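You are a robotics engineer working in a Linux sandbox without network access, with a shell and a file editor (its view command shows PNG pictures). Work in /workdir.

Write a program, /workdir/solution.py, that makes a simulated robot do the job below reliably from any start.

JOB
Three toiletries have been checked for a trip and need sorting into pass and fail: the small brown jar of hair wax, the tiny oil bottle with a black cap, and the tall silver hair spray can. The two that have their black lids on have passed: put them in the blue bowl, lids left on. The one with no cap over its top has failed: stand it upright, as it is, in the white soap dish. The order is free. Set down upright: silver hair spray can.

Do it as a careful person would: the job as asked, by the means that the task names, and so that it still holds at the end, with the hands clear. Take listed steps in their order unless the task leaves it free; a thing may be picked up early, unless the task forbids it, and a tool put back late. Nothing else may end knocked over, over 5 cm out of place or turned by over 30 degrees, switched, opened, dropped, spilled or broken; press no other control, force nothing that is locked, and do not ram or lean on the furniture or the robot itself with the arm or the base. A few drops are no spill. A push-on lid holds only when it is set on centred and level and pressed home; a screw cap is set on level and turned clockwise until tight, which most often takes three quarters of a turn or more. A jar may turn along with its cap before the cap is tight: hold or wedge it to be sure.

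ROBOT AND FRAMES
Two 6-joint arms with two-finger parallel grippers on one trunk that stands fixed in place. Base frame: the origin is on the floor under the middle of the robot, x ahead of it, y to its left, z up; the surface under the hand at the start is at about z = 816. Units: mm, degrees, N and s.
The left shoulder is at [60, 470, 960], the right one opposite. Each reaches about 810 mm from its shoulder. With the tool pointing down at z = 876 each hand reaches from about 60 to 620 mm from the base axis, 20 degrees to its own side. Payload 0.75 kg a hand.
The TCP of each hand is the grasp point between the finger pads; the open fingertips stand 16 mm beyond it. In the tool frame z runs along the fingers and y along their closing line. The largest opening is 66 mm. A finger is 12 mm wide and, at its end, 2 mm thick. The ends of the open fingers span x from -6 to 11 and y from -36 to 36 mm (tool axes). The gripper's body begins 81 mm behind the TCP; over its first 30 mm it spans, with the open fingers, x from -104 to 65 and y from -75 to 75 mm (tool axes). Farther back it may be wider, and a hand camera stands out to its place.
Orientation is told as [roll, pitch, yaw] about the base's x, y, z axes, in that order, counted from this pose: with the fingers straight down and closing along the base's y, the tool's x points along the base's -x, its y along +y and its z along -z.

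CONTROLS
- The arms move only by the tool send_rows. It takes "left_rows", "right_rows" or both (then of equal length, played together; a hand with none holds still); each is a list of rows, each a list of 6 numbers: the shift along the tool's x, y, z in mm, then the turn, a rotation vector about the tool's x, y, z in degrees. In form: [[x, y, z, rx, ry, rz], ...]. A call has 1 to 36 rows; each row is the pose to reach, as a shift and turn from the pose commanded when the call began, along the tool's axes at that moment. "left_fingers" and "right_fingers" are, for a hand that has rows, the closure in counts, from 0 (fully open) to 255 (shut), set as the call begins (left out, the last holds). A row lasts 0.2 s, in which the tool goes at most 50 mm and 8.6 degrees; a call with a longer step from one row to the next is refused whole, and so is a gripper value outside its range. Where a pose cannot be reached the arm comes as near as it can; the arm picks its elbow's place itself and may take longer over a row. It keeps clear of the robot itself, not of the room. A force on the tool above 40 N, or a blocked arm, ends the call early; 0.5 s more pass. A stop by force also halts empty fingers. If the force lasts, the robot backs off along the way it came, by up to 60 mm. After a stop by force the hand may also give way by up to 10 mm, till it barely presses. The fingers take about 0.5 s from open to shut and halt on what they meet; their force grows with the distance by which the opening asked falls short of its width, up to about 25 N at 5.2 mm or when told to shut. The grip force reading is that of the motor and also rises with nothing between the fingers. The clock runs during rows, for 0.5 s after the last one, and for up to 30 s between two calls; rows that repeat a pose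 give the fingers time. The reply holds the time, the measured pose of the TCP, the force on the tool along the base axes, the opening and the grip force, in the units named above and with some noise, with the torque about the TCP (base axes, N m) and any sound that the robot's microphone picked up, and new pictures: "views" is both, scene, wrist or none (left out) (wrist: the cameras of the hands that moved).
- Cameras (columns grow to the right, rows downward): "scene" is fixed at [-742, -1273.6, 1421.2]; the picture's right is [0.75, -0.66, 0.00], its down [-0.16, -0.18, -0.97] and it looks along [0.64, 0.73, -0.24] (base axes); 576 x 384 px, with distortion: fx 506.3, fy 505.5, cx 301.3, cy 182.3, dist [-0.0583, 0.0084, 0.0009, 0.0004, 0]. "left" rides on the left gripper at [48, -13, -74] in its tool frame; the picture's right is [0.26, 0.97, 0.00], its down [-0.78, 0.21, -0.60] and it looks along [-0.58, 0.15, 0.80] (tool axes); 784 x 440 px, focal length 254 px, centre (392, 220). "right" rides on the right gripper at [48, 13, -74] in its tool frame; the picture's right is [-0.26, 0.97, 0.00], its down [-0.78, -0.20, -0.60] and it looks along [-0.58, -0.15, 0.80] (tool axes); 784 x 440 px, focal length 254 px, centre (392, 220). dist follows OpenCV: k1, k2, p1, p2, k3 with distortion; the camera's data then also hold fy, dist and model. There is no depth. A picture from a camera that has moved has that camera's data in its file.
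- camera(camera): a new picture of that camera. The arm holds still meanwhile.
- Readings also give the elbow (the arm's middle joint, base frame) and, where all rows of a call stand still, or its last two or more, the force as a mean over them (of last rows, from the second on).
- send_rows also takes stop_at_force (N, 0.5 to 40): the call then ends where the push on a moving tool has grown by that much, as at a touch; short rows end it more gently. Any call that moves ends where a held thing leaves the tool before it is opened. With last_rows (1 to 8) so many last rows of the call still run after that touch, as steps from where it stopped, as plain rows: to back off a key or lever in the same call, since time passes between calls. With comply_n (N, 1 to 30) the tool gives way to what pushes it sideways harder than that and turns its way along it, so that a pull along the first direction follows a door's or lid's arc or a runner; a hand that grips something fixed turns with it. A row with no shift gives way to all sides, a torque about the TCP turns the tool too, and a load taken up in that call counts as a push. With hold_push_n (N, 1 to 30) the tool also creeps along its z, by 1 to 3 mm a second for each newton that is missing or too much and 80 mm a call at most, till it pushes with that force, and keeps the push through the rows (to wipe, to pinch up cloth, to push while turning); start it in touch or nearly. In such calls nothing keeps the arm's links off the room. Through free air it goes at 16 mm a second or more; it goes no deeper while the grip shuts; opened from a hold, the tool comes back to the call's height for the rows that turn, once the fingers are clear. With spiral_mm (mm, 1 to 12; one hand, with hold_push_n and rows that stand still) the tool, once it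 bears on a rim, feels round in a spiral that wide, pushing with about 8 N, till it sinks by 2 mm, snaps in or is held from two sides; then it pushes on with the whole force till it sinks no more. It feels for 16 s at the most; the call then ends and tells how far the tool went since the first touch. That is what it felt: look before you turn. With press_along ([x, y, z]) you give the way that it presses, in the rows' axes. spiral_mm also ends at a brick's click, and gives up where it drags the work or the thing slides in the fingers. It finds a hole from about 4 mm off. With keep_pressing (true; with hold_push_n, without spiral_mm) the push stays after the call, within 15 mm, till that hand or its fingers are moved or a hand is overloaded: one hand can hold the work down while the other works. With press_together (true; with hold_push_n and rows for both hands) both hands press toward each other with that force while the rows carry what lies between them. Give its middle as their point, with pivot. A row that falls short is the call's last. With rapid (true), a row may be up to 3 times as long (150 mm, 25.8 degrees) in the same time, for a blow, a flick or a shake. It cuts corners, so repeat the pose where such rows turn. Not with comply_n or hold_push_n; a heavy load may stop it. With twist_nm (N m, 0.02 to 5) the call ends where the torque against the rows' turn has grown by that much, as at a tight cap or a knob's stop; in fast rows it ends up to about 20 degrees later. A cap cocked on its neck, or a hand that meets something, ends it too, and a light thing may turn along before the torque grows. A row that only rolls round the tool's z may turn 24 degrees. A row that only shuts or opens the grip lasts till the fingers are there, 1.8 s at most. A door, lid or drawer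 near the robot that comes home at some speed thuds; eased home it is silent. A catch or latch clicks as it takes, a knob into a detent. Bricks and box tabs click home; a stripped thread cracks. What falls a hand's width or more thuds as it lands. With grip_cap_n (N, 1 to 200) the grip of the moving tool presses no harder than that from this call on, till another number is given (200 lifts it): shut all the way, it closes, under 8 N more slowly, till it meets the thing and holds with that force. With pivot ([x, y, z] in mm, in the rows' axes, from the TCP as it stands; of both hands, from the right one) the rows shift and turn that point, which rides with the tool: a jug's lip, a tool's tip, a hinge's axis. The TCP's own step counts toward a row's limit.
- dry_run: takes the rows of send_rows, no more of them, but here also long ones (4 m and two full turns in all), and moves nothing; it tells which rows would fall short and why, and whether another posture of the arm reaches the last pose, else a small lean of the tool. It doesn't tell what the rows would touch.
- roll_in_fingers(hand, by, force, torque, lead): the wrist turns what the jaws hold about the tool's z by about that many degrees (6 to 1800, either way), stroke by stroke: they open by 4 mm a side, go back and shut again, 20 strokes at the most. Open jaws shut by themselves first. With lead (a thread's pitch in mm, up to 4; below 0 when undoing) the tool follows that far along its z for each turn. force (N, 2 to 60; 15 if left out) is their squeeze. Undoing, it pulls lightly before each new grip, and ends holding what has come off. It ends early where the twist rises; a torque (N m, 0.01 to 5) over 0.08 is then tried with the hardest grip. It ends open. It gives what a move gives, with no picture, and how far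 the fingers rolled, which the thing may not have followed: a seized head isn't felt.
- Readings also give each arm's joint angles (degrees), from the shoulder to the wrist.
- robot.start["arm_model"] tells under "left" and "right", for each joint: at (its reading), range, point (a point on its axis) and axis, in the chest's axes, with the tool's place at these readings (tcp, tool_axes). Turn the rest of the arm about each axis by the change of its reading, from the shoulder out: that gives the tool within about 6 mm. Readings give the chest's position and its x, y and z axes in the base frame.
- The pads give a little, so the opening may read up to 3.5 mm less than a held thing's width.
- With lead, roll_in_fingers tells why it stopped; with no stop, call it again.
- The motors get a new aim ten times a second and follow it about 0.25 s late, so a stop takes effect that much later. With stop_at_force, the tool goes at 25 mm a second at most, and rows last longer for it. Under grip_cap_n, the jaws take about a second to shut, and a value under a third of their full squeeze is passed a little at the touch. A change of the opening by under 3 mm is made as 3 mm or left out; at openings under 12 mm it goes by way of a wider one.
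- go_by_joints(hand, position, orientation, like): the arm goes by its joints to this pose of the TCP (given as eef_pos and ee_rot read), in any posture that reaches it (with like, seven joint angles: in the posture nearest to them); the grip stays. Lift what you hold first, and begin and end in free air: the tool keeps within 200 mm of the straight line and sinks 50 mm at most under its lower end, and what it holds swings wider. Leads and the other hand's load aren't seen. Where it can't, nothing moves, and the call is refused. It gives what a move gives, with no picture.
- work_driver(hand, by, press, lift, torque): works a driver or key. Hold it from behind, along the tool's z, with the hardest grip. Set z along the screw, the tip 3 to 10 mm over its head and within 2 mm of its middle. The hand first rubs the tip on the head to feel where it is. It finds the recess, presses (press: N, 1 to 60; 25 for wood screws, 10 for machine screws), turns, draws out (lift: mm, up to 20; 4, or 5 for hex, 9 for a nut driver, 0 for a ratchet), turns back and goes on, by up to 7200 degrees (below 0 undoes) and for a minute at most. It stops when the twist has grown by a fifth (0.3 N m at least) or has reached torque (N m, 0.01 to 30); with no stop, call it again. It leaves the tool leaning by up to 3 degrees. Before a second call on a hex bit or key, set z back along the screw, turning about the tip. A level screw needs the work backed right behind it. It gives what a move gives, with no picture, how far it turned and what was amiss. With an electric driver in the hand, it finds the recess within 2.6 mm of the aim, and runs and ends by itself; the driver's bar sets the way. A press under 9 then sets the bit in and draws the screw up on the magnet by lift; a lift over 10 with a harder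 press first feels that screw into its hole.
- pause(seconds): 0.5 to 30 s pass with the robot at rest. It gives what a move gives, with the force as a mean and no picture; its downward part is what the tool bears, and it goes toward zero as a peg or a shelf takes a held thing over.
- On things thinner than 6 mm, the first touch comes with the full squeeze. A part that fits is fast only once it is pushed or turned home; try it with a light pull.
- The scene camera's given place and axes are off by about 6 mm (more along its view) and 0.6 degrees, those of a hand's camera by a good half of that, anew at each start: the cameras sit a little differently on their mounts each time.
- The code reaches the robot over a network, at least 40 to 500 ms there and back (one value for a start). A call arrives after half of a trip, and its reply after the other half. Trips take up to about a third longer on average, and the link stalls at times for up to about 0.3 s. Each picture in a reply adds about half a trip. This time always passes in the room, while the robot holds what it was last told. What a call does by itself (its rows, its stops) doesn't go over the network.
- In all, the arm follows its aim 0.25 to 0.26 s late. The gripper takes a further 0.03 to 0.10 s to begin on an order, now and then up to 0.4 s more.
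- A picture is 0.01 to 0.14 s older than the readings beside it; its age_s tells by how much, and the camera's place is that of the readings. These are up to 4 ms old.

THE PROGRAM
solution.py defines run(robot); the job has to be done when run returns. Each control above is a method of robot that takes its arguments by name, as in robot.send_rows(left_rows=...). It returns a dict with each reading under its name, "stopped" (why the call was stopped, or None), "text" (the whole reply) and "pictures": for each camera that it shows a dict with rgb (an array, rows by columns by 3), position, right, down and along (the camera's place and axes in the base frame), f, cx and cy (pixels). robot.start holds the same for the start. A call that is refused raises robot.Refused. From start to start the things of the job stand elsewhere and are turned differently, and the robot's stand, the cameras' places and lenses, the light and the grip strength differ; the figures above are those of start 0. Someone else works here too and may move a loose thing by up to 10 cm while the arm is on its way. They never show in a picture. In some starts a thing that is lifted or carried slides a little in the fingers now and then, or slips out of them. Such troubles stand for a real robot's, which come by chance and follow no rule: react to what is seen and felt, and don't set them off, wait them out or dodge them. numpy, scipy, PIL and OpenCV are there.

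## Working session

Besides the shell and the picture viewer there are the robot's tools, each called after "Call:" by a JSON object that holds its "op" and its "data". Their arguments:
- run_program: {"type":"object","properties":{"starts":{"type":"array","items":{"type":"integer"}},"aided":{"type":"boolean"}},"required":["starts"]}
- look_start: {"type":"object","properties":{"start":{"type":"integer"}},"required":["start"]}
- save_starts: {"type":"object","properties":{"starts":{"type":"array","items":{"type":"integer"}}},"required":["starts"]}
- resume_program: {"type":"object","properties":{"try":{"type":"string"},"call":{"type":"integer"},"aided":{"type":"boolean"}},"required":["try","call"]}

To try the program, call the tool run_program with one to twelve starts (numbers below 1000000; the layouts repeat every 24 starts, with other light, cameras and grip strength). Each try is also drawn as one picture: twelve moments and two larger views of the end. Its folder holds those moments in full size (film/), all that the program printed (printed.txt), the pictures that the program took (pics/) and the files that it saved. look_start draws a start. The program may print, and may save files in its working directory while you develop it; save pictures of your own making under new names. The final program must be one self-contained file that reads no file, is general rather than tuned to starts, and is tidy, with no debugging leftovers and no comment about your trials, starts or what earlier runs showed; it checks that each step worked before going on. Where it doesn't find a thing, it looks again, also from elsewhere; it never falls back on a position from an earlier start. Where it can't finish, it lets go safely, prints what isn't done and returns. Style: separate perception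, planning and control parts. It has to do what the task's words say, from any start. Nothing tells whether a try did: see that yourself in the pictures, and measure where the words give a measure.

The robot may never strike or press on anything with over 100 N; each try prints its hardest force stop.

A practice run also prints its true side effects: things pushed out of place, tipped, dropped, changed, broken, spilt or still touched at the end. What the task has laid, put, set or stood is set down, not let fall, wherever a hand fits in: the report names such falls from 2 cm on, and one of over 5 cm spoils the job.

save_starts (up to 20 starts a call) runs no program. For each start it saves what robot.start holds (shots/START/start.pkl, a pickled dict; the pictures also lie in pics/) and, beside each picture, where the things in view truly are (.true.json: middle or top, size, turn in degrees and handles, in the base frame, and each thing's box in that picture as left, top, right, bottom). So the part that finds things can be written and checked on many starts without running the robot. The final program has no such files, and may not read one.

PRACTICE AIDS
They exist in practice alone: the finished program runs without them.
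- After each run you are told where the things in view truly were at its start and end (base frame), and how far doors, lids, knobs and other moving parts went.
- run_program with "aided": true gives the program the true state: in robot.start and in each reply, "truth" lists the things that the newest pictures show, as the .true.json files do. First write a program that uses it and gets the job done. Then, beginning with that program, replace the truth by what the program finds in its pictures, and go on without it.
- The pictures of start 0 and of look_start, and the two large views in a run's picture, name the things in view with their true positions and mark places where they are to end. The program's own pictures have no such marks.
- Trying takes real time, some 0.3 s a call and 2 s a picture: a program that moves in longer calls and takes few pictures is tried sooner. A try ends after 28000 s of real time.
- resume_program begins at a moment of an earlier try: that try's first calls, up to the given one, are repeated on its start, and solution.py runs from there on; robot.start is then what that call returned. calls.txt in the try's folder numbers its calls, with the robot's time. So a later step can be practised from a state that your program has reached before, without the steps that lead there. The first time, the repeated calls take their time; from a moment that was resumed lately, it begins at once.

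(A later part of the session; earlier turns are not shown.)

```bash
cd /workdir; cat src/30_perception.py
```

```text
# ---------------------------------------------------------------- perception

DIRECTIONS = 16
FINGER_EDGE = np.array([[14.4, 44.5, -10.0], [8.6, 33.3, 17.3], [-1.4, 33.0, 16.6], [-10.5, 35.4, -10.0]])
FINGER_BACK = np.array([[-27.0, 39.8, -60.0], [-22.0, 38.0, -85.0], [5.0, 85.0, -85.0], [16.0, 86.0, -52.0],
                        [15.0, 72.0, -33.0], [17.5, 51.0, -24.0]])
PAD_MIDDLE = np.array([2.5, 0.0, 0.0])
FULL_OPENING = 66.0


def sample(image, pixels):
    """The image's values at these (column, row) places, interpolated."""
    flat = pixels.reshape(-1, pixels.shape[-2], 2).astype(np.float32)
    values = cv2.remap(image, flat, None, cv2.INTER_LINEAR, borderMode=cv2.BORDER_REPLICATE)
    return values.reshape(pixels.shape[:-1] + image.shape[2:])


def blurred(image, sigma):
    return cv2.GaussianBlur(image, (0, 0), sigma)


class View:
    """A hand camera's picture with the camera's pose, and the cues that are drawn from it."""

    def __init__(self, picture, pose, mount, opening):
        self.rgb = np.ascontiguousarray(picture["rgb"], np.uint8)
        self.focal = picture["f"]
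        self.centre = np.array([picture["cx"], picture["cy"]]) - 0.5
        self.pose = pose
        self.free = self._fingerless = self._free_of_fingers(mount, opening)
        smooth = blurred(self.rgb.astype(np.float32), 1.0)
        grey = smooth.mean(axis=2)
        bright = self.free & (grey >= np.median(grey[self.free]))
        self.white = np.median(smooth[bright], axis=0)
        self.tones = self._tones(self.rgb.astype(np.float32) / self.white)
        self.colours = self._colours(blurred(self.tones, 1.3))
        self._cues = {}

    @property
    def eye(self):
        return self.pose[:3, 3]

    def pixels(self, in_camera):
        return in_camera[..., :2] / np.maximum(in_camera[..., 2:], 5.0) * self.focal + self.centre

    def in_camera(self, points):
        return (points - self.eye) @ self.pose[:3, :3]

    def rays(self, pixels):
        return np.c_[(pixels - self.centre) / self.focal, np.ones(len(pixels))] @ self.pose[:3, :3].T

    def cells(self, in_camera):
        """The rows and columns of these points, and whether the picture shows these places."""
        pixels = self.pixels(in_camera)
        column = np.clip(pixels[..., 0] + 0.5, 0, self.free.shape[1] - 1).astype(np.intp)
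        row = np.clip(pixels[..., 1] + 0.5, 0, self.free.shape[0] - 1).astype(np.intp)
        return row, column, self.free[row, column] & (in_camera[..., 2] > 20)

    def shows(self, points):
        return self.cells(self.in_camera(points))[2]

    def seen_from(self, pose):
        """The same picture, as if the camera had this pose."""
        other = copy.copy(self)
        other.pose = pose
        return other

    def without(self, solids):
        """The same view, less what these solids cover; each is given by points of its surface."""
        covered = np.zeros(self.free.shape, np.uint8)
        for seen in map(self.in_camera, solids):
            corners = np.round(self.pixels(seen[seen[:, 2] > 8])).astype(np.int32)
            if len(corners) > 2:
                cv2.fillConvexPoly(covered, cv2.convexHull(corners), 1)
        part = copy.copy(self)
        part.free = self.free & (cv2.dilate(covered, np.ones((9, 9), np.uint8)) == 0)
        return part

    def _free_of_fingers(self, mount, opening):
        covered = np.zeros(self.rgb.shape[:2], np.uint8)
        for side in (-1, 1):
            corners = (np.vstack([FINGER_EDGE, FINGER_BACK]) + [0, (opening - FULL_OPENING) / 2, 0]) * [1, side, 1]
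            outline = self.pixels(carry(np.linalg.inv(mount), corners))
            cv2.fillPoly(covered, [np.round(outline).astype(np.int32)], 1)
        covered[[0, -1]] = covered[:, [0, -1]] = 1
        return cv2.dilate(covered, np.ones((7, 7), np.uint8)) == 0

    @staticmethod
    def _tones(balanced):
        """Lightness, redness and blueness on a log scale; all are zero on the white counter."""
        red, green, blue = np.moveaxis(np.log((balanced + 0.15) / 1.15), 2, 0)
        return np.dstack([(red + green + blue) / 3, red - green, blue - (red + green) / 2]).astype(np.float32)

    @staticmethod
    def _colours(tones):
        light, red, blue = np.moveaxis(tones, 2, 0)
        plain = ramp(np.hypot(red, blue), 0.11, 0.06)
        return {"black": ramp(light, -0.35, -0.6) * ramp(np.hypot(red, blue), 0.2, 0.12),
                "warm": ramp(red - blue, 0.04, 0.12) * ramp(light, 0.05, -0.05),
                "blue": ramp(blue - red, 0.1, 0.2) * ramp(light, -0.9, -0.6),
                "grey": plain * ramp(light, -0.95, -0.7) * ramp(light, 0.05, -0.1),
                "pale": plain * ramp(light, -0.6, -0.35),
                "ground": np.maximum(plain * ramp(light, -0.55, -0.35), ramp(blue - red, 0.1, 0.2))}

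    def cue(self, kind, slack):
        """For each direction, how surely a sharp edge (or bright ridge) lies within slack pixels."""
        if (kind, 0) not in self._cues:
            strength, normal = self._edges() if kind == "edge" else self._ridges()
            strength = np.where(self._fingerless, 255 * strength ** 2 / (1 + strength ** 2), 0).astype(np.float32)
            agreements = (ramp(np.cos(2 * (normal - np.float32(np.pi * k / DIRECTIONS))), 0.72, 0.92)
                          for k in range(DIRECTIONS))
            self._cues[kind, 0] = [(strength * agreement).astype(np.uint8) for agreement in agreements]
        if (kind, slack) not in self._cues:
            window = cv2.getStructuringElement(cv2.MORPH_ELLIPSE, (2 * slack + 1, 2 * slack + 1))
            self._cues[kind, slack] = np.array([cv2.dilate(layer, window) for layer in self._cues[kind, 0]])
        return self._cues[kind, slack]

    def _edges(self):
        def slopes(sigma):
            smooth = blurred(self.tones, sigma)
            dx, dy = (cv2.Sobel(smooth, -1, a, 1 - a, scale=1 / 8) for a in (1, 0))
            xx, yy, xy = (dx * dx).sum(2), (dy * dy).sum(2), (dx * dy).sum(2)
            return np.sqrt(xx + yy), 0.5 * np.arctan2(2 * xy, xx - yy)
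        (fine, normal), (broad, _) = slopes(1.1), slopes(3.0)
        return np.maximum(fine - broad, 0) / 0.011, normal

    def _ridges(self):
        smooth = blurred(self.tones[..., 0], 1.7)
        xx, yy, xy = (-cv2.Sobel(smooth, -1, a, b) for a, b in ((2, 0), (0, 2), (1, 1)))
        normal = 0.5 * np.arctan2(2 * xy, xx - yy)
        pixels, across = np.indices(normal.shape)[::-1].transpose(1, 2, 0), np.dstack([np.cos(normal), np.sin(normal)])
        light = blurred(self.tones[..., 0], 1.0)
        beside = np.maximum(sample(light, pixels + 3.5 * across), sample(light, pixels - 3.5 * across))
        return np.maximum(light - beside, 0) / 0.018, normal

    def trace(self, kind, pixels, normals, reach):
        """From each pixel along its normal: the way to the likeliest edge or ridge, and its weight."""
        offsets = np.arange(-2 * reach - 5, 2 * reach + 5.01, 0.5)
        across = pixels[:, None] + offsets[:, None] * normals[:, None]
        along = normals[:, None, ::-1] * [1, -1]
        profile = np.mean([sample(self.tones, across + k * along) for k in (-2, -1, 0, 1, 2)], axis=0)
        if kind == "ridge":
            light = ndimage.gaussian_filter1d(profile[..., 0], 2.0, axis=1)
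            crest = light - np.maximum(np.roll(light, 7, axis=1), np.roll(light, -7, axis=1))
            crest = ndimage.maximum_filter1d(crest, 3, axis=1)
            strength = np.maximum(-ndimage.gaussian_filter1d(light, 2.0, axis=1, order=2), 0) * 4 / 0.006
            strength *= ramp(crest, 0.0, 0.015)
        else:
            slope = ndimage.gaussian_filter1d(np.exp(profile), 1.6, axis=1, order=1) * 2
            strength = np.maximum(slope[..., 0], 0) / 0.06 if kind == "dark" else np.linalg.norm(slope, axis=2) / 0.02
        left, middle, right = strength[:, :-2], strength[:, 1:-1], strength[:, 2:]
        peaks = np.where((middle >= left) & (middle > right), middle, 0)
        best = np.argmax(np.sqrt(peaks) * np.exp(-0.5 * (offsets[1:-1] / reach) ** 2), axis=1)[:, None]
        a, b, c, peak = (np.take_along_axis(v, best, 1)[:, 0] for v in (left, middle, right, peaks))
        way = offsets[1 + best[:, 0]] + np.clip(0.25 * (a - c) / np.minimum(a - 2 * b + c, -1e-6), -0.25, 0.25)
        return way, peak ** 2 / (1 + peak ** 2)


def fit_outline(view, outline, kind, pose, spread, pivot, reaches, start=None):
    """Moves a pose till its outline lies on the picture's edges; gives it with the share that does.

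    The share counts for less where it all lies on one side.
    spread: how far the given pose may be off, as three shifts and three turns about the pivot.
    """
    change, share = np.zeros(6), 0.0
    if start is not None:
        change[:3] = start[:3, 3] - pose[:3, 3]
    centre = carry(pose, pivot)

    def moved():
        return shifted(turn_about(centre, turn(change[3:])) @ pose, change[:3])

    for reach in reaches:
        now = moved()
        points, normals = outline(carry(np.linalg.inv(now), view.eye))
        points, normals = carry(now, points), normals @ now[:3, :3].T
        shown = view.shows(points) if kind != "dark" else np.ones(len(points), bool)
        if shown.sum() < 12:
            return now, 0.0
        points, normals = points[shown], normals[shown]
        seen, across = view.in_camera(points), normals @ view.pose[:3, :3]
        way, weight = view.trace(kind, view.pixels(seen), unit(across[:, :2]), reach)
        gain = normals * (view.focal / seen[:, 2] / np.linalg.norm(across[:, :2], axis=1))[:, None]
        slopes = np.c_[gain, np.radians(np.cross(points - centre - change[:3], gain))]
        step = np.zeros(6)
        for _ in range(4):
            trust = weight / (1 + ((way - slopes @ step) / (0.5 * reach)) ** 2) ** 2 * min(1, 60 / len(way))
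            stiffness = np.diag(1 / np.square(spread))
            step = np.linalg.solve((slopes.T * trust) @ slopes + stiffness, slopes.T @ (trust * way) - stiffness @ change)
        change += step
        hits = weight * (np.abs(way - slopes @ step) < 1.2)
        share = hits.mean() * ramp(np.linalg.norm(hits @ unit(across[:, :2])) / (hits.sum() + 1e-6), 1.0, 0.65)
    return moved(), share


def measure_mount(view, mount):
    """The camera's true pose in the tool frame, from the outline of the open fingertips; or None."""
    parts = np.linspace(0.1, 0.9, 12)[:, None]
    edges = [(FINGER_EDGE[i] * [1, side, 1], FINGER_EDGE[i + 1] * [1, side, 1], side) for side in (-1, 1) for i in range(3)]
    points = np.vstack([a + parts * (b - a) for a, b, _ in edges])
    tangents = np.repeat([side * (b - a) for a, b, side in edges], len(parts), axis=0)

    def outline(eye):
        return points, unit(np.cross(tangents, eye - points))

    tool = view.pose @ np.linalg.inv(mount)
    steps = np.arange(-12, 12.1, 1.0)
    shifts = np.stack(np.meshgrid(steps, steps, steps), -1).reshape(-1, 3)
    seen = view.in_camera(carry(tool, points)[::2] + shifts[:, None])
    normals = unit((outline(mount[:3, 3])[1][::2] @ mount[:3, :3])[:, :2])
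    outside, inside = (sample(view.tones[..., 0].copy(), view.pixels(seen) + k * normals) for k in (2.5, -2.5))
    start = shifted(tool, shifts[np.clip(outside - inside, -0.5, 0.5).sum(axis=1).argmax()])
    found, share = fit_outline(view, outline, "dark", tool, [4, 4, 4, 0.2, 0.2, 0.2], mount[:3, 3], (3, 2, 1.5, 1), start)
    return np.linalg.inv(found) @ view.pose if share > 0.7 else None


def straight_lines(view):
    """The picture's straight lines, each as the normal of its plane through the eye, and their weights."""
    found = cv2.createLineSegmentDetector().detect(cv2.cvtColor(view.rgb, cv2.COLOR_RGB2GRAY))[0]
    ends = np.zeros((0, 2, 2)) if found is None else found.reshape(-1, 2, 2)
    length = np.linalg.norm(ends[:, 0] - ends[:, 1], axis=1)
    column, row = ends.mean(axis=1).astype(int).T
    keep = (length > 20) & view.free[row.clip(0, view.free.shape[0] - 1), column.clip(0, view.free.shape[1] - 1)]
    return unit(np.cross(view.rays(ends[keep, 0]), view.rays(ends[keep, 1]))), length[keep] / 40


def vote_attitude(planes, weights, covariance, span):
    """The turn, of up to span degrees about each axis, that brings most lines onto the room's axes."""
    steps = np.linspace(-span, span, 2 * int(max(span / 0.8, 4)) + 1)
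    turns = np.stack(np.meshgrid(steps, steps, steps), -1).reshape(-1, 3)
    misses = np.degrees(np.abs(turn(turns).astype(np.float32) @ planes.T.astype(np.float32)).min(axis=1))
    cost = 0.25 * ((turns @ np.linalg.inv(covariance)) * turns).sum(axis=1)
    return turns[np.argmax(np.exp(-0.5 * (misses / 0.7) ** 2) @ np.sqrt(weights) - cost)]


def measure_attitude(view, covariance):
    """The turn that the room's lines call for in the view's attitude, and the information behind it."""
    planes, weights = straight_lines(view)
    best, prior = vote_attitude(planes, weights, covariance, 2.5), np.linalg.inv(covariance)
    for tolerance in (0.8, 0.6, 0.5, 0.4, 0.4):
        turned = planes @ turn(best).T
        axis = np.abs(turned).argmin(axis=1)
        miss, slopes = np.degrees(turned[np.arange(len(axis)), axis]), np.cross(turned, np.eye(3)[axis])
        trust = np.exp(-0.5 * (miss / tolerance) ** 2) * weights / 0.6 ** 2
        information = (slopes.T * trust) @ slopes
        best = best - np.linalg.solve(information + prior, slopes.T @ (trust * miss) + prior @ best)
    return best, information


def match(view, shape, rotation, places, slack):
    """For the shape at each of these places: how well edges and colours agree, and how much is in view."""
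    edges, colour, in_view = np.zeros(len(places)), np.ones(len(places)), np.zeros(len(places))
    cue = view.cue(shape.cue, slack)
    origins = view.in_camera(places).astype(np.float32)
    axes = (rotation.T @ view.pose[:3, :3]).astype(np.float32)
    for index, (points, normals, patches, names), azimuth in shape.groups((view.eye - places) @ rotation):
        if not len(points) or not len(patches):
            continue
        cos, sin = (f(azimuth)[:, None].astype(np.float32) for f in (np.cos, np.sin))
        frames = np.stack([cos * axes[0] + sin * axes[1], cos * axes[1] - sin * axes[0], np.ones_like(cos) * axes[2]], 1)
        row, column, shown = view.cells(points.astype(np.float32) @ frames + origins[index, None])
        across = normals.astype(np.float32) @ frames
        direction = np.rint(np.arctan2(across[..., 1], across[..., 0]) * (DIRECTIONS / np.pi)).astype(np.intp) % DIRECTIONS
        edges[index] = (cue[direction, row, column] * shown).sum(axis=1) / 255 / np.maximum(shown.sum(axis=1), 1)
        in_view[index] = shown.mean(axis=1)
        row, column, shown = view.cells(patches.astype(np.float32) @ frames + origins[index, None])
        for name in set(names):
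            own = np.array(names) == name
            votes = (view.colours[name][row[:, own], column[:, own]] * shown[:, own]).sum(axis=1)
            colour[index] *= ramp((votes + 0.3) / (shown[:, own].sum(axis=1) + 0.6), -0.2, 0.7)
    return edges, colour, in_view


@dataclass
class Sighting:
    pose: np.ndarray
    quality: float
    in_view: float

    @property
    def worth(self):
        return self.quality * ramp(self.in_view, 0.0, 0.7) ** 0.5


def slack_at(view, point, tolerance):
    return int(np.clip(round(tolerance * view.focal / np.linalg.norm(point - view.eye)), 1, 7))


def grounded(view, shape, middles):
    """For each place of the shape's middle, how surely the counter (or the bowl) shows around it."""
    around = [(shape.radius + 14) * level(heading) for heading in range(0, 360, 45)]
    row, column, shown = view.cells(view.in_camera(middles[:, None] * [1, 1, 0] + [0, 0, COUNTER_Z] + around))
    votes = (view.colours["ground"][row, column] * shown).sum(axis=1)
    return ramp((votes + 0.5) / (shown.sum(axis=1) + 1), 0.0, 0.45)


def refine(view, shape, pose, spread):
    """Fits the shape to the picture from a near guess."""
    distance = np.linalg.norm(shape.middle(pose) - view.eye)
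    step = max(2.0, distance / 130, shape.radius / 16)
    reach = float(np.clip(600 / distance, 2, 5))
    pose, share = fit_outline(view, lambda eye: shape.outline(eye, step), shape.cue, pose, spread,
                              shape.height / 2 * UP, (reach, 0.7 * reach, 1.5, 1.0))
    edges, colour, in_view = match(view, shape, pose[:3, :3], pose[None, :3, 3], slack_at(view, pose[:3, 3], 1.5))
    return Sighting(pose, np.sqrt(share * edges[0]) * colour[0], in_view[0])


def grid(centre, span, step):
    """Points this far apart within span (x, y, z) of the centre."""
    axes = [np.arange(-(reach // gap), reach // gap + 1) * gap for reach, gap in zip(span, step * np.array([1, 1, 2]))]
    return centre + np.stack(np.meshgrid(*axes), -1).reshape(-1, 3)


def search(view, shape, centre, span, rotations, step=4.0, keep=5, spread=(20, 20, 10, 0.3, 0.3, 5)):
    """Sightings of the shape with its middle within span (x, y, z) of the centre, the best first."""
    middles = grid(centre, span, step)
    middles = middles[np.any([view.shows(middles + part * shape.height * rotations[0][:, 2])
                              for part in (-0.5, 0, 0.5)] + [view.shows(middles + shape.radius * level(heading))
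                                                             for heading in range(0, 360, 90)], axis=0)]
    if not len(middles):
        return []
    slack = slack_at(view, middles[np.linalg.norm(middles - centre, axis=1).argmin()], 0.65 * step)
    scores = []
    for rotation in rotations:
        edges, colour, in_view = match(view, shape, rotation, middles - shape.height / 2 * rotation[:, 2], slack)
        scores.append(edges * colour * ramp(in_view, 0.1, 0.7) ** 0.5)
    best, scores = np.argmax(scores, axis=0), np.max(scores, axis=0) * grounded(view, shape, middles)
    sightings = []
    while len(sightings) < keep and scores.max() > 0.2:
        middle, rotation = middles[scores.argmax()], rotations[best[scores.argmax()]]
        sighting = refine(view, shape, pose_of(middle - shape.height / 2 * rotation[:, 2], rotation), spread)
        sighting.quality *= grounded(view, shape, shape.middle(sighting.pose)[None])[0]
        sightings.append(sighting)
        scores[np.linalg.norm(middles - middle, axis=1) < 3.5 * step] = 0
    return sorted(sightings, key=lambda sighting: -sighting.worth)
```

```bash
cd /workdir; cat src/35_scene.py; cat dev/logwrap.py dev/n.sh dev/build.py dev/ed.py
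```

```text
@dataclass
class Shot:
    """A hand camera's picture, with the tool's pose as read and the fingers' opening."""
    picture: dict
    reading: np.ndarray
    opening: float


class Calibration:
    """How an arm's readings differ from the truth, as learnt from its pictures."""

    PRIOR = np.diag(np.square([1.2, 1.0, 1.0, 3.0, 1.8, 2.2]))
    DRIFT = np.diag(np.square([0.05, 0.1, 0.1, 0.25, 0.25, 0.25]))

    def __init__(self, linkage, shot):
        self.linkage = linkage
        self.offsets, self.covariance, self.shift = np.zeros(6), self.PRIOR, np.zeros(3)
        axes = np.column_stack([shot.picture[axis] for axis in ("right", "down", "along")])
        self.mount = np.linalg.inv(shot.reading) @ pose_of(shot.picture["position"], axes)

    def true(self, reading):
        return shifted(self.linkage.pose(self.linkage.angles(reading) + self.offsets), self.shift)

    def angles_for(self, tool):
        """The joint angles that are read when the tool truly has this pose."""
        return self.linkage.angles(shifted(tool, -self.shift)) - self.offsets

    def view(self, shot):
        return View(shot.picture, self.true(shot.reading) @ self.mount, self.mount, shot.opening)

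    def begin(self, shots):
        """Finds the camera's mount from the open fingers, and the joints' offsets from the room's lines."""
        mounts = [measure_mount(self.view(shot), self.mount) for shot in shots]
        places = [mount[:3, 3] for mount in mounts if mount is not None]
        if places:
            self.mount = pose_of(np.median(places, axis=0), self.mount[:3, :3])
        planes, weights = map(np.concatenate, zip(*(straight_lines(self.view(shot)) for shot in shots)))
        axes = self.linkage.axes(self.linkage.angles(shots[-1].reading))
        spread = axes @ self.covariance @ axes.T
        self.offsets = self.covariance @ axes.T @ np.linalg.solve(spread, vote_attitude(planes, weights, spread, 12))
        for shot in shots:
            self.learn(shot, self.view(shot))

    def learn(self, shot, view):
        """A Kalman step on the joints' offsets. Gives the camera's pose after it."""
        covariance = self.covariance + self.DRIFT
        axes = self.linkage.axes(self.linkage.angles(shot.reading) + self.offsets)
        spread = axes @ covariance @ axes.T
        change, information = measure_attitude(view, spread)
        self.offsets = self.offsets + covariance @ axes.T @ np.linalg.solve(spread, change)
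        gain = covariance @ axes.T @ information @ np.linalg.inv(np.eye(3) + spread @ information)
        self.covariance = covariance - gain @ axes @ covariance
        return self.true(shot.reading) @ self.mount


WORK_MIDDLE, WORK_SPAN = np.array([390.0, 40.0, COUNTER_Z]), (230, 460, 0)
COUNTER_CELLS = grid(WORK_MIDDLE, (170, 460, 0), 10.0)
CLUTTER_HEIGHT = 35.0
FAINT, SURE = 0.33, 0.55


def tilted(tilts, step):
    return [turn(heading * UP) @ turn([0, tilt, 0]) for tilt in tilts for heading in range(0, 360, step)]


def find_standing(view, shape):
    return search(view, shape, WORK_MIDDLE + shape.height / 2 * UP, WORK_SPAN, [turn(yaw * UP) for yaw in shape.yaws])


def find_fallen(view, shape):
    return search(view, shape, WORK_MIDDLE + (shape.radius + 4) * UP, WORK_SPAN, tilted([90], 6 if shape is CAN else 12),
                  step=5.0, spread=(20, 20, 10, 6, 6, 8))


def find_tumbled(view, shape, bowl):
    return search(view, shape, bowl[:3, 3] + 42 * UP, (56, 56, 16), tilted(range(20, 121, 20), 20),
                  spread=(10, 10, 8, 10, 10, 10))


def find_near(view, shape, pose, askew):
    """Looks for the shape close to this pose; askew tells whether it may have tilted."""
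    yaws = (-6, 0, 6) if shape is DISH or lies(pose) else (0,)
    tilt = 6 if askew else 0.3
    return search(view, shape, shape.middle(pose), (24, 24, 6), [turn(yaw * UP) @ pose[:3, :3] for yaw in yaws],
                  step=3.0, keep=2, spread=(15, 15, 4, tilt, tilt, 5))


def find_held(view, shape, in_hand, mount):
    """A held thing's pose in the tool frame: it may have slid between the pads, or swung about their closing line."""
    view = view.seen_from(mount)

    def fitted(pose):
        pose, share = fit_outline(view, lambda eye: shape.outline(eye, 2.0), "edge", pose, (2, 0.5, 2, 0.5, 2, 0.1),
                                  carry(np.linalg.inv(pose), PAD_MIDDLE), (5, 3.5, 2, 1.5))
        return Sighting(pose, share, 1.0)

    held_at = carry(np.linalg.inv(in_hand), PAD_MIDDLE)[2]
    slides = np.array([[across, 0, along] for across in range(-8, 9, 2)
                       for along in np.arange(held_at - shape.height - 8, 20, 2)])
    best, score = in_hand, 0.0
    for swing in range(-24, 25, 3):
        pose = turn_about(PAD_MIDDLE, turn([0, swing, 0])) @ in_hand
        moves = slides @ np.c_[np.cross([0, 1, 0], pose[:3, 2]), [0, 1, 0], pose[:3, 2]].T
        edges, _, in_view = match(view, shape, pose[:3, :3], pose[:3, 3] + moves, 4)
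        scores = edges * np.sqrt(in_view)
        if scores.max() > score:
            best, score = shifted(pose, moves[scores.argmax()]), scores.max()
    stayed, moved = fitted(in_hand), fitted(best)
    if moved.quality > max(1.25 * stayed.quality, 0.4):
        return moved.pose
    return stayed.pose if stayed.quality > 0.4 else in_hand


class Scene:
    """Where the things are thought to be, how far that is trusted, and where else the counter is not bare."""

    def __init__(self):
        self.poses = {}
        self.trust = dict.fromkeys(SHAPES, 0.0)
        self._rough = np.full(len(COUNTER_CELLS), 0.5)
        self._clutter = spatial.KDTree(np.zeros((0, 2)))

    def note(self, shape, pose, trust):
        self.poses[shape], self.trust[shape] = pose, trust

    def doubt(self, shape):
        self.trust[shape] *= 0.5

    def sure(self, shape):
        return self.trust[shape] >= SURE

    def in_goal(self, shape):
        goal = GOALS.get(shape)
        return goal in self.poses and self.sure(shape) and goal.holds(self.poses[goal], shape, self.poses[shape])

    def contents(self, support):
        return [shape for shape, goal in GOALS.items() if goal is support and self.in_goal(shape)]

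    def solid(self, shape, grown=0.0):
        """Points of the thing's surface, moved out by so much."""
        points = carry(self.poses[shape], shape.surface)
        return points + grown * unit(points - shape.middle(self.poses[shape]))

    def gaps(self, points, but):
        """For each thing but these, its least distance from the points."""
        return {shape: shape.wall_distance(carry(np.linalg.inv(pose), points)).min()
                for shape, pose in self.poses.items() if shape not in but and self.trust[shape] > FAINT / 2}

    def room(self, points, but):
        return min(self.gaps(points, but).values(), default=np.inf)

    def clutter_gaps(self, points):
        """From each point to the nearest unknown thing on the counter, as seen from above."""
        return self._clutter.query(points[:, :2], distance_upper_bound=120)[0]

    def heights(self, points):
        """Of each point above the counter, or above an unknown thing that may lie there."""
        return points[:, 2] - COUNTER_Z - CLUTTER_HEIGHT * (self.clutter_gaps(points) < 18)

    def offset_of(self, views):
        """The shift that brings what an arm's views show onto the counter, and onto what is known already."""
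        heights, misses = [], []
        for view in views:
            for shape in SHAPES:
                for sighting in find_standing(view, shape)[:1]:
                    if sighting.worth >= SURE:
                        heights.append(COUNTER_Z - sighting.pose[2, 3])
                        if self.sure(shape) and apart(self.poses[shape], sighting.pose) < 70:
                            misses.append((self.poses[shape] - sighting.pose)[:2, 3])
        return np.r_[np.median(misses or [[0, 0]], axis=0), np.median(heights or [0])]

    def update(self, view, shapes, wanted=(), fallen=False):
        """Takes in a view; gives those of the shapes that it shows. What is in its goal and not seen goes with that."""
        before, placed = dict(self.poses), [shape for shape in GOALS if self.in_goal(shape)]
        seen = [shape for shape in shapes if self._follow(self._unhidden(view, shape), shape, shape in wanted, fallen)]
        for shape in placed:
            if self.poses[shape] is before[shape]:
                self.poses[shape] = shifted(before[shape], (self.poses[GOALS[shape]] - before[GOALS[shape]])[:3, 3])
        self._map_counter(view)
        return seen

    def _map_counter(self, view):
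        known = [shape for shape in self.poses if self.sure(shape)]
        view = view.without([self.solid(shape, 14) for shape in known])
        row, column, shown = view.cells(view.in_camera(COUNTER_CELLS[:, None] + grid(np.zeros(3), (4, 4, 0), 2.0)))
        slope = np.hypot(*np.gradient(blurred(view.tones[..., 0], 2.0)))[row, column]
        judged = shown.all(axis=1) & (np.linalg.norm(COUNTER_CELLS - view.eye, axis=1) < 520)
        self._rough[judged] = (self._rough + ((slope > 0.016).mean(axis=1) > 0.2))[judged] / 2
        for shape in known:
            self._rough[shape.distance(carry(np.linalg.inv(self.poses[shape]), COUNTER_CELLS + 10 * UP)) < 14] = 0
        self._clutter = spatial.KDTree(COUNTER_CELLS[self._rough > 0.65, :2])

    def _unhidden(self, view, shape):
        def far(other):
            return np.linalg.norm(other.middle(self.poses[other]) - view.eye)

        limit = far(shape) if shape in GOALS and shape in self.poses else np.inf
        return view.without([self.solid(other) for other in GOALS
                             if other is not shape and self.sure(other) and far(other) < limit])

    def _follow(self, view, shape, wanted, fallen):
        """Looks for the shape where it was last and, if it is missed there, all over the view."""
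        if shape in self.poses and self._confirm(view, shape, wanted):
            return True
        if self.sure(shape) and not wanted and shape is not CAN:
            return False
        best = self._best(shape, find_standing(view, shape))
        if fallen and wanted and shape in GOALS and (best is None or best.worth < 0.75):
            found = find_fallen(view, shape)
            if GOALS[shape] is BOWL and self.sure(BOWL):
                found += find_tumbled(view, shape, self.poses[BOWL])
            best = self._best(shape, found + [best] if best else found)
        if best is None or best.worth < max(FAINT, min(self.trust[shape], SURE + 0.05)):
            return False
        self.note(shape, best.pose, best.worth)
        return self.sure(shape)

    def _confirm(self, view, shape, wanted):
        """Whether the thing is where it was last. Only a good view of it corrects its pose."""
        pose, placed = self.poses[shape], self.in_goal(shape)
        if not lies(pose):
            pose = shape.rested(pose, *((GOALS[shape], self.poses[GOALS[shape]][:3, 3]) if placed else ()))
        in_view = match(view, shape, pose[:3, :3], pose[None, :3, 3], 1)[2][0]
        sight = view.eye - shape.middle(pose)
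        clarity = ramp(in_view, 0.4, 0.9) * ramp(np.linalg.norm(sight), 520, 380)
        if not wanted and clarity == 0:
            return False
        for sighting in find_near(view, shape, pose, askew=wanted and (placed or lies(pose)))[:1]:
            if sighting.quality > (0.4 if self.sure(shape) else SURE) and sighting.worth > 0.25:
                good = wanted or not self.sure(shape) or (unit(sight)[2] > 0.7 and in_view > 0.7)
                self.note(shape, sighting.pose if good else self.poses[shape], max(sighting.worth, self.trust[shape]))
                return True
        if wanted or not (placed and GOALS[shape] is BOWL):
            self.trust[shape] *= 1 - 0.5 * clarity
        return False

    def _best(self, shape, sightings):
        """The best of those sightings that are not where another thing surely is."""
        def taken(middle):
            return any(other.distance(carry(np.linalg.inv(self.poses[other]), middle[None]))[0] < min(shape.radius, 25) - 8
                       for other in GOALS if other is not shape and GOALS[other] is not shape and self.sure(other))

        free = [sighting for sighting in sightings if not taken(shape.middle(sighting.pose))]
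        return max(free, key=lambda sighting: sighting.worth, default=None)


# ---- development logger (not part of the final program)
import pickle as _pk, time as _tm, traceback as _tb, sys as _sys, os as _os
_LOG=[]; _VIEWS=[]; _NOTES=[]; _TRUTH={}; _CLOCK=[0.0]
def _note(*a): _NOTES.append('[%d %.0fs] '%(len(_LOG)-1,_CLOCK[0])+' '.join(str(x) for x in a))
def _slim(rep):
    rep=dict(rep)
    tr=rep.get('truth') or []
    for t in tr:
        if isinstance(t,dict) and 'centre' in t: _TRUTH[t['name']]=t
    rep['pictures']={k:{**p,'rgb':cv2.imencode('.png',np.ascontiguousarray(p['rgb']))[1]} for k,p in rep.get('pictures',{}).items() if k!='scene'}
    return rep
class _Rob:
    def __init__(s,r): s.r=r; s.start=r.start; s.Refused=r.Refused; _LOG.append(('start',{},_slim(r.start)))
    def send_rows(s,**k):
        rep=s.r.send_rows(**k); _CLOCK[0]=rep['clock']; _LOG.append((_sys._getframe(2).f_code.co_name+'<'+_sys._getframe(3).f_code.co_name,k,_slim(rep)))
        if rep['stopped'] or 'out of reach' in rep['text']: _note('STOP',rep['stopped'] or rep['text'][:200].replace('\n',' '))
        return rep
np.set_printoptions(precision=1,suppress=True,linewidth=200)
_TN={JAR:'hair wax tin',BOTTLE:'oil dropper bottle',CAN:'hair spray can',BOWL:'small plastic bowl',DISH:'soap dish'}
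_SN={JAR:'jar',BOTTLE:'bot',CAN:'can',BOWL:'bowl',DISH:'dish'}
def _dots(im,view,shape,pose,col):
    pts,_=shape.outline(carry(np.linalg.inv(pose),view.eye),4)
    for u in view.pixels(view.in_camera(carry(pose,pts))):
        if np.abs(u).max()<5000: cv2.circle(im,tuple(int(x) for x in np.round(u)),1,col,-1)
_JOB=[None]; _upd=Scene.update
def _update(self,view,shapes,wanted=(),fallen=False):
    before={_SN[k]:(v,self.trust[k]) for k,v in self.poses.items()}; t=_tm.process_time(); seen=_upd(self,view,shapes,wanted,fallen); im=view.rgb[...,::-1].copy(); txt=[]
    for sh,P in self.poses.items():
        _dots(im,view,sh,P,(0,255,0) if sh in seen else (0,0,255))
        if sh in wanted or (sh in shapes and (not self.sure(sh) or _SN[sh] not in before or apart(before[_SN[sh]][0],P)>18)):
            e=''
            if _TN[sh] in _TRUTH: e=' e%s'%np.round(sh.middle(P)[:2]-np.array(_TRUTH[_TN[sh]]['centre'][:2])).astype(int)
            txt.append('%s%s %s t%.0f %.2f%s'%(_SN[sh],'' if sh in seen else '?',np.round(P[:3,3]).astype(int),tilt_of(P),self.trust[sh],e))
    for u in view.pixels(view.in_camera(COUNTER_CELLS[self._rough>.65])):
        if np.abs(u).max()<5000: cv2.circle(im,tuple(int(x) for x in np.round(u)),1,(255,0,255),-1)
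    for arm in _JOB[0].arms:
        if arm.load:
            P=arm.pose@arm.in_hand; _dots(im,view,arm.load,P,(255,255,0)); txt.append('held %s tilt %.1f'%(carry(arm.in_hand,arm.load.grip*UP),tilt_of(P)))
    _VIEWS.append(dict(i=len(_LOG)-1,pose=view.pose,before=before,wanted=[_SN[w] for w in wanted],arms={a.hand:dict(mount=a.calibration.mount,pose=a.pose,load=a.load and _SN[a.load],in_hand=a.in_hand,w=a.opening) for a in _JOB[0].arms},after={_SN[k]:(v,self.trust[k]) for k,v in self.poses.items()}))
    _os.makedirs('dbg',exist_ok=True); cv2.imwrite('dbg/%03d_%d.jpg'%(len(_LOG)-1,len(_NOTES)),im)
    _note('  look',[_SN[w] for w in wanted],'; '.join(txt),'cpu %.1f'%(_tm.process_time()-t)); return seen
Scene.update=_update
_mv=Arm.move
def _move(self,*w,**k):
    try: _mv(self,*w,**k)
    finally: _note('    mv',self.hand[0],_sys._getframe(1).f_code.co_name,np.round(w[-1][:3,3]).astype(int),'miss',self.miss(w[-1]),'dz %.1f'%(w[-1][2,3]-self.pose[2,3]),'w',self.opening,'Fz',self.upthrust)
Arm.move=_move
def _wrap(name):
    f=getattr(Job,name)
    def g(self,*a,**k):
        _JOB[0]=self
        if name!='find' or not self.scene.sure(a[0]): _note(name.upper(),*[_SN[x] if isinstance(x,Shape) else x.hand if isinstance(x,Arm) else 'h%.0f L%.0f z%.0f'%(x.heading,x.lean,x.height) if isinstance(x,Grasp) else (x.support and _SN[x.support],x.near,x.lying) if isinstance(x,Target) else x for x in a if not isinstance(x,np.ndarray) and not callable(x)])
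        try: r=f(self,*a,**k)
        except Setback as e: _note('SETBACK',e); raise
        if name=='survey': _note([(x.calibration.offsets,x.calibration.shift) for x in self.arms])
        return r
    setattr(Job,name,g)
for _n in ('survey','find','pick','approach','put','release','inspect','recover','set_aside','let_go'):
    if hasattr(Job,_n): _wrap(_n)
_brt=Planner.berth
def _berth(self,arm,*a,**k):
    r=_brt(self,arm,*a,**k)
    if arm.load: _note('   berth %.0f'%r[0],r[1] and (r[1].offset,round(r[1].heading),r[1].tip))
    return r
Planner.berth=_berth
_run=run
def run(robot):
    try: _run(_Rob(robot))
    except BaseException as e:
        _note(_tb.format_exc()); print('CRASH',repr(e)[:200])
    finally:
        _pk.dump(_LOG,open('log.pkl','wb')); _pk.dump(_VIEWS,open('views.pkl','wb')); open('notes.txt','w').write('\n'.join(_NOTES)+'\n')
#!/bin/bash
# notes of run $1 between calls $2 and $3; with a 4th argument also the moves
awk -v a=$2 -v b=$3 '{n=substr($1,2)+0} n>=a && n<=b' /workdir/runs/$1/notes.txt | { [ -n "$4" ] && cat || grep -v "    mv"; } | sed 's/np.float64//g; s/array//g; s/  */ /g; s/ cpu [0-9.]*//; s/(the readings.*//' | cut -c1-190
import glob,sys
src=''.join(open(f).read() for f in sorted(glob.glob('/workdir/src/*.py'))).rstrip()+'\n'
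open('/workdir/dev/sol.py','w').write(src)
if len(sys.argv)>1:
    extra=''.join(open('/workdir/dev/'+f).read() for f in sys.argv[1:] if f!='final')
    open('/workdir/solution.py','w').write(src+extra)
def sub(p,*pairs):
    p='/workdir/'+p; s=open(p).read()
    for a,b in pairs:
        assert s.count(a)==1,(p,a,s.count(a)); s=s.replace(a,b)
    open(p,'w').write(s)
def between(p,a,b,new):
    p='/workdir/'+p; s=open(p).read(); i=s.index(a); j=s.index(b,i+1) if b else len(s)
    open(p,'w').write(s[:i]+new+s[j:])
```

```bash
cd /workdir; dev/n.sh 010_start3 60 400 | head -150
```

```text
[65 125s] look ['bowl'] bowl? [333 -81 824] t0 0.82 e[10 -1]; held [ 3.5 -0.2 -1.4] tilt 0.2
[76 137s] look ['bowl'] bowl? [333 -81 824] t0 0.82 e[9 0]; held [ 3.4 -0.2 -1.4] tilt 0.4
[76 137s] RELEASE left
[78 143s] INSPECT jar
[81 154s] look ['jar', 'bowl'] jar [339 -90 821] t1 0.91 e[9 2]; bowl [332 -80 817] t0 0.83 e[8 1]
[81 154s] PICK left bot h-53 L6 z37
[85 174s] look ['bot'] bot [301 160 820] t0 0.79 e[11 -1]
[87 178s] look ['bot'] bot [301 158 820] t0 0.79 e[12 -3]
[89 180s] look ['bot'] bot [302 158 824] t0 0.79 e[12 -3]
[93 187s] look [] held [ 2.4 0.1 -0.9] tilt 1.7
[93 187s] APPROACH left ('bowl', None, False)
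[93 187s] berth 16 (([-16. , 32.3, 0. ]), -64, 0)
[95 194s] look ['bowl', 'jar'] jar [ 330 -116 819] t2 0.91 e[ 0 -21]; bowl [329 -91 822] t0 0.83 e[ 5 -10]; held [ 2.8 0.1 -1.3] tilt 0.9
[95 194s] PUT left ('bowl', None, False)
[95 194s] berth 69 (([-19.6, 22.8, 0. ]), -65, 0)
[97 199s] look ['bowl'] bowl [333 -83 824] t0 0.83 e[ 9 -2]; held [ 2.1 0.1 -0.8] tilt 0.4
[103 206s] look ['bowl'] bowl [337 -86 825] t0 0.83 e[12 -3]; held [ 2.1 0.1 -0.8] tilt 0.1
[110 214s] look ['bowl'] bowl? [337 -86 825] t0 0.76 e[8 2]; held [ 5.7 -0. -0.9] tilt 13.4
[110 214s] berth 126 (([-5.5, 27.4, 0. ]), 87, 0)
[113 228s] look ['bowl'] bowl [340 -89 824] t0 0.76 e[10 -1]; held [ 6. 0.6 -1.9] tilt 1.0
[117 233s] look ['bowl'] bowl? [340 -89 824] t0 0.76 e[10 0]; held [ 6.1 0.4 -2. ] tilt 0.8
[117 233s] berth 139 (([-28.4, 18.7, 0. ]), -215, 0)
[119 246s] STOP stopped in row 18 (left hand): the force on the tool passed its limit at 40 N 
[119 246s] SETBACK the left arm stopped: stopped in row 18 (left hand): the force on the tool passed its limit at 40 N 
[119 246s] RECOVER
[119 246s] SET_ASIDE left
[120 247s] look [] held [ 6.4 0.4 -2.7] tilt 9.5
[120 247s] PUT left (None, ([316.6, -58.7, 932.7]), np.False_)
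[120 247s] berth 9 (([320., 60., 0.]), -58, 0)
[122 255s] look [] held [ 6.4 0.4 -2.7] tilt 1.1
[124 257s] look [] held [ 6.4 0.5 -2.7] tilt 0.2
[127 260s] look [] held [ 6.3 0.5 -2.5] tilt 0.3
[127 260s] RELEASE left
[131 271s] PICK right bot h64 L12 z37
[132 275s] STOP clock: 274.9 left_eef_pos: [297.7, 93.4, 1121.7] left_ee_rot: [2.2, 8.9, -58.4] left_force: [14.5, -24.5, 13.7] left_moment: [-0.41, -0.15, -0.05] left_gripper_width: 66.0 le
[133 279s] STOP clock: 278.8 left_eef_pos: [297.9, 95.3, 1121.7] left_ee_rot: [2.3, 9.2, -57.9] left_force: [11.2, -15.0, 6.2] left_moment: [-0.02, 0.01, 0.07] left_gripper_width: 66.0 left_
[135 281s] look ['bot'] bot [323 68 809] t0 0.73 e[12 5]
[136 283s] STOP clock: 282.6 left_eef_pos: [298.1, 96.0, 1122.4] left_ee_rot: [2.3, 9.2, -57.8] left_force: [9.8, -11.5, 3.8] left_moment: [-0.22, 0.13, 0.08] left_gripper_width: 66.0 left_g
[137 284s] look ['bot'] bot [322 65 815] t0 0.73 e[11 2]
[138 286s] STOP stopped in row 6 (right hand): the force on the tool passed its limit at 40 N 
[138 286s] SETBACK the right arm stopped: stopped in row 6 (right hand): the force on the tool passed its limit at 40 N 
[138 286s] RECOVER
[139 288s] PICK left bot h-57 L12 z37
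[140 292s] STOP clock: 291.8 left_eef_pos: [291.6, 91.9, 1112.1] left_ee_rot: [1.9, 11.2, -59.7] left_force: [5.1, -8.3, 4.0] left_moment: [0.16, 0.04, 0.02] left_gripper_width: 66.0 left_gr
[143 297s] look ['bot'] bot [325 55 816] t0 0.73 e[14 -9]
[145 301s] look ['bot'] jar [ 350 -133 811] t2 0.91 e[ 13 -29]; bot [323 60 819] t0 0.73 e[12 -4]; bowl [ 350 -108 813] t0 0.84 e[ 20 -17]
[147 304s] look ['bot'] bot [323 59 822] t0 0.73 e[12 -4]
[156 317s] look [] held [1.8 0.3 0.3] tilt 0.4
[156 317s] APPROACH left ('bowl', None, False)
[156 317s] berth inf None
[156 317s] SETBACK there is no way to set the oil bottle down
[156 317s] RECOVER
[156 317s] SET_ASIDE left
[157 319s] look [] held [ 1.8 0.3 -0.2] tilt 0.5
[157 319s] PUT left (None, ([324.1, 58.3, 868.3]), np.False_)
[157 319s] berth 0 (([324.1, 58.3, 0. ]), -57, 0)
[160 327s] look [] held [ 1.9 0.2 -0.7] tilt 0.5
[161 328s] look [] held [ 2.1 0.2 -1.1] tilt 0.3
[170 338s] look [] held [ 2.3 0.3 -1.3] tilt 0.4
[170 338s] RELEASE left
[175 351s] PICK right bot h63 L12 z37
[179 368s] look ['bot'] bot? [325 57 825] t0 0.55 e[12 -3]
[180 373s] STOP clock: 372.6 left_eef_pos: [255.7, 323.1, 1042.9] left_ee_rot: [9.4, -1.1, -1.0] left_force: [4.4, -5.3, 0.2] left_moment: [-0.12, -0.16, -0.04] left_gripper_width: 66.0 left
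[182 375s] look ['bot'] bot [322 60 810] t0 0.61 e[8 0]
[184 383s] look ['bot'] bot [325 62 813] t0 0.61 e[11 2]
[194 398s] look [] held [ 0.5 -0.4 -2.4] tilt 1.1
[194 398s] APPROACH right ('bowl', None, False)
[194 398s] berth 47 (([ 4.2, 27.7, 0. ]), 83, 0)
[197 408s] look ['bowl', 'jar'] jar [ 353 -110 816] t5 0.91 e[16 -1]; bowl [342 -92 815] t0 0.74 e[11 1]; held [ 0.6 -0.4 -2.4] tilt 1.5
[197 408s] PUT right ('bowl', None, False)
[197 408s] berth 70 (([-32.3, -43.3, 0. ]), 53, 0)
[200 418s] look ['bowl'] bowl [342 -93 812] t0 0.74 e[12 0]; held [ 0.1 -0.6 -2.3] tilt 3.4
[207 427s] look ['bowl'] bowl [344 -92 815] t0 0.74 e[14 1]; held [ 0.5 -0.6 -2.3] tilt 1.1
[225 446s] look ['bowl'] jar? [ 331 -120 823] t5 0.91 e[-5 -7]; bowl [ 320 -101 822] t0 0.74 e[-4 -1]; held [ 0.8 -0.7 -2.2] tilt 0.1
[225 446s] berth 68 (([-12.6, 27.2, 0. ]), 118, 0)
[228 459s] look ['bowl'] jar? [ 350 -104 816] t5 0.91 e[ 19 -39]; bowl [338 -85 814] t0 0.74 e[14 0]; held [ 0.2 -0.7 -2.3] tilt 11.6
[228 459s] berth 68 (([-20.2, 24.8, 0. ]), 133, 0)
[231 470s] look ['bowl'] bowl [338 -86 822] t0 0.74 e[16 -6]; held [ 0.3 -0.7 -2. ] tilt 5.0
[236 477s] look ['bowl'] bowl? [338 -86 822] t0 0.74 e[ 22 -28]; held [ 0.7 -0.5 -2.5] tilt 0.8
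[236 477s] SETBACK the oil bottle did not come to rest
[236 477s] RECOVER
[236 477s] SET_ASIDE right
[237 478s] look [] held [ 1. -0.4 -3. ] tilt 0.7
[237 478s] PUT right (None, ([314.8, -61. , 915.9]), np.False_)
[237 478s] berth 15 (([340., 40., 0.]), 91, 0)
[240 488s] look [] held [ 0.4 -0.2 2.5] tilt 0.8
[240 488s] berth 14 (([320., 40., 0.]), 93, 0)
[243 494s] look [] held [ 1. -0.1 2.3] tilt 0.5
[245 496s] look [] held [ 0.5 -0.3 2.5] tilt 0.9
[250 502s] look [] held [ 0.5 -0.3 2.5] tilt 0.4
[250 502s] RELEASE right
[254 512s] STOP clock: 512.2 left_eef_pos: [234.6, 325.0, 1129.4] left_ee_rot: [5.9, -0.3, -2.5] left_force: [-0.8, -0.4, -1.8] left_moment: [-0.08, -0.02, 0.03] left_gripper_width: 66.0 lef
[254 512s] PICK left bot h-59 L12 z37
[255 520s] STOP clock: 520.4 left_eef_pos: [234.7, 325.0, 1129.4] left_ee_rot: [5.9, -0.3, -2.5] left_force: [-0.1, 1.0, -0.6] left_moment: [-0.04, -0.02, 0.03] left_gripper_width: 66.0 left
[258 527s] look ['bot'] bot [310 36 817] t0 0.75 e[ 5 -5]
[260 534s] look ['bot'] bot [314 37 823] t0 0.75 e[ 9 -4]
[262 538s] look ['bot'] bot [315 34 818] t0 0.79 e[10 -8]
[271 554s] STOP stopped in row 4 (left hand): the force on the tool passed its limit at 44 N 
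[271 554s] SETBACK the left arm stopped: stopped in row 4 (left hand): the force on the tool passed its limit at 44 N 
[271 554s] RECOVER
[273 560s] STOP stopped in row 15 (left hand): the arm was blocked (hand on the other arm); the commanded pose is now the measured one
[273 560s] PICK left bot h-60 L12 z37
[274 570s] STOP stopped in row 24 (right hand): the force on the tool passed its limit at 40 N 
[274 570s] SETBACK the right arm stopped: stopped in row 24 (right hand): the force on the tool passed its limit at 40 N 
[274 570s] RECOVER
[276 577s] PICK left bot h-60 L12 z37
[280 590s] look ['bot'] jar [ 369 -121 812] t5 0.91 e[ 31 -35]; bot? [315 34 818] t0 0.39 e[-11 -4]; bowl [ 357 -103 810] t0 0.74 e[ 19 -13]
[280 590s] SETBACK the oil bottle is not where it was
[280 590s] RECOVER
[282 594s] INSPECT jar
[285 604s] look ['jar', 'bowl'] jar [357 -55 823] t25 0.94 e[17 13]; bot? [315 34 818] t0 0.37 e[-11 -4]; bowl [354 -90 815] t0 0.81 e[16 0]
[285 604s] INSPECT can
[288 617s] look ['can', 'dish'] dish [428 349 824] t0 0.86 e[ 8 -2]; can [427 349 834] t0 0.74 e[ 8 -1]; bot? [315 34 818] t0 0.37 e[-11 -4]
```

```bash
cd /workdir; sed -n 115,140p runs/010_start3/calls.txt | cut -c1-260
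```

```text
115 230.6 s send_rows
116 231.9 s send_rows
117 232.7 s send_rows
118 241.7 s send_rows
119 245.9 s send_rows
120 246.8 s send_rows
121 254.1 s send_rows
122 254.9 s send_rows
123 256.3 s send_rows
124 257.2 s send_rows
125 258.6 s send_rows
126 259.6 s send_rows
127 260.5 s send_rows
128 262.4 s send_rows
129 266.2 s send_rows
130 267.8 s send_rows
131 270.7 s send_rows
132 274.9 s send_rows
133 278.8 s send_rows
134 280.3 s send_rows
135 281.1 s send_rows
136 282.6 s send_rows
137 283.5 s send_rows
138 285.8 s send_rows
139 288.1 s send_rows
140 291.8 s send_rows
```

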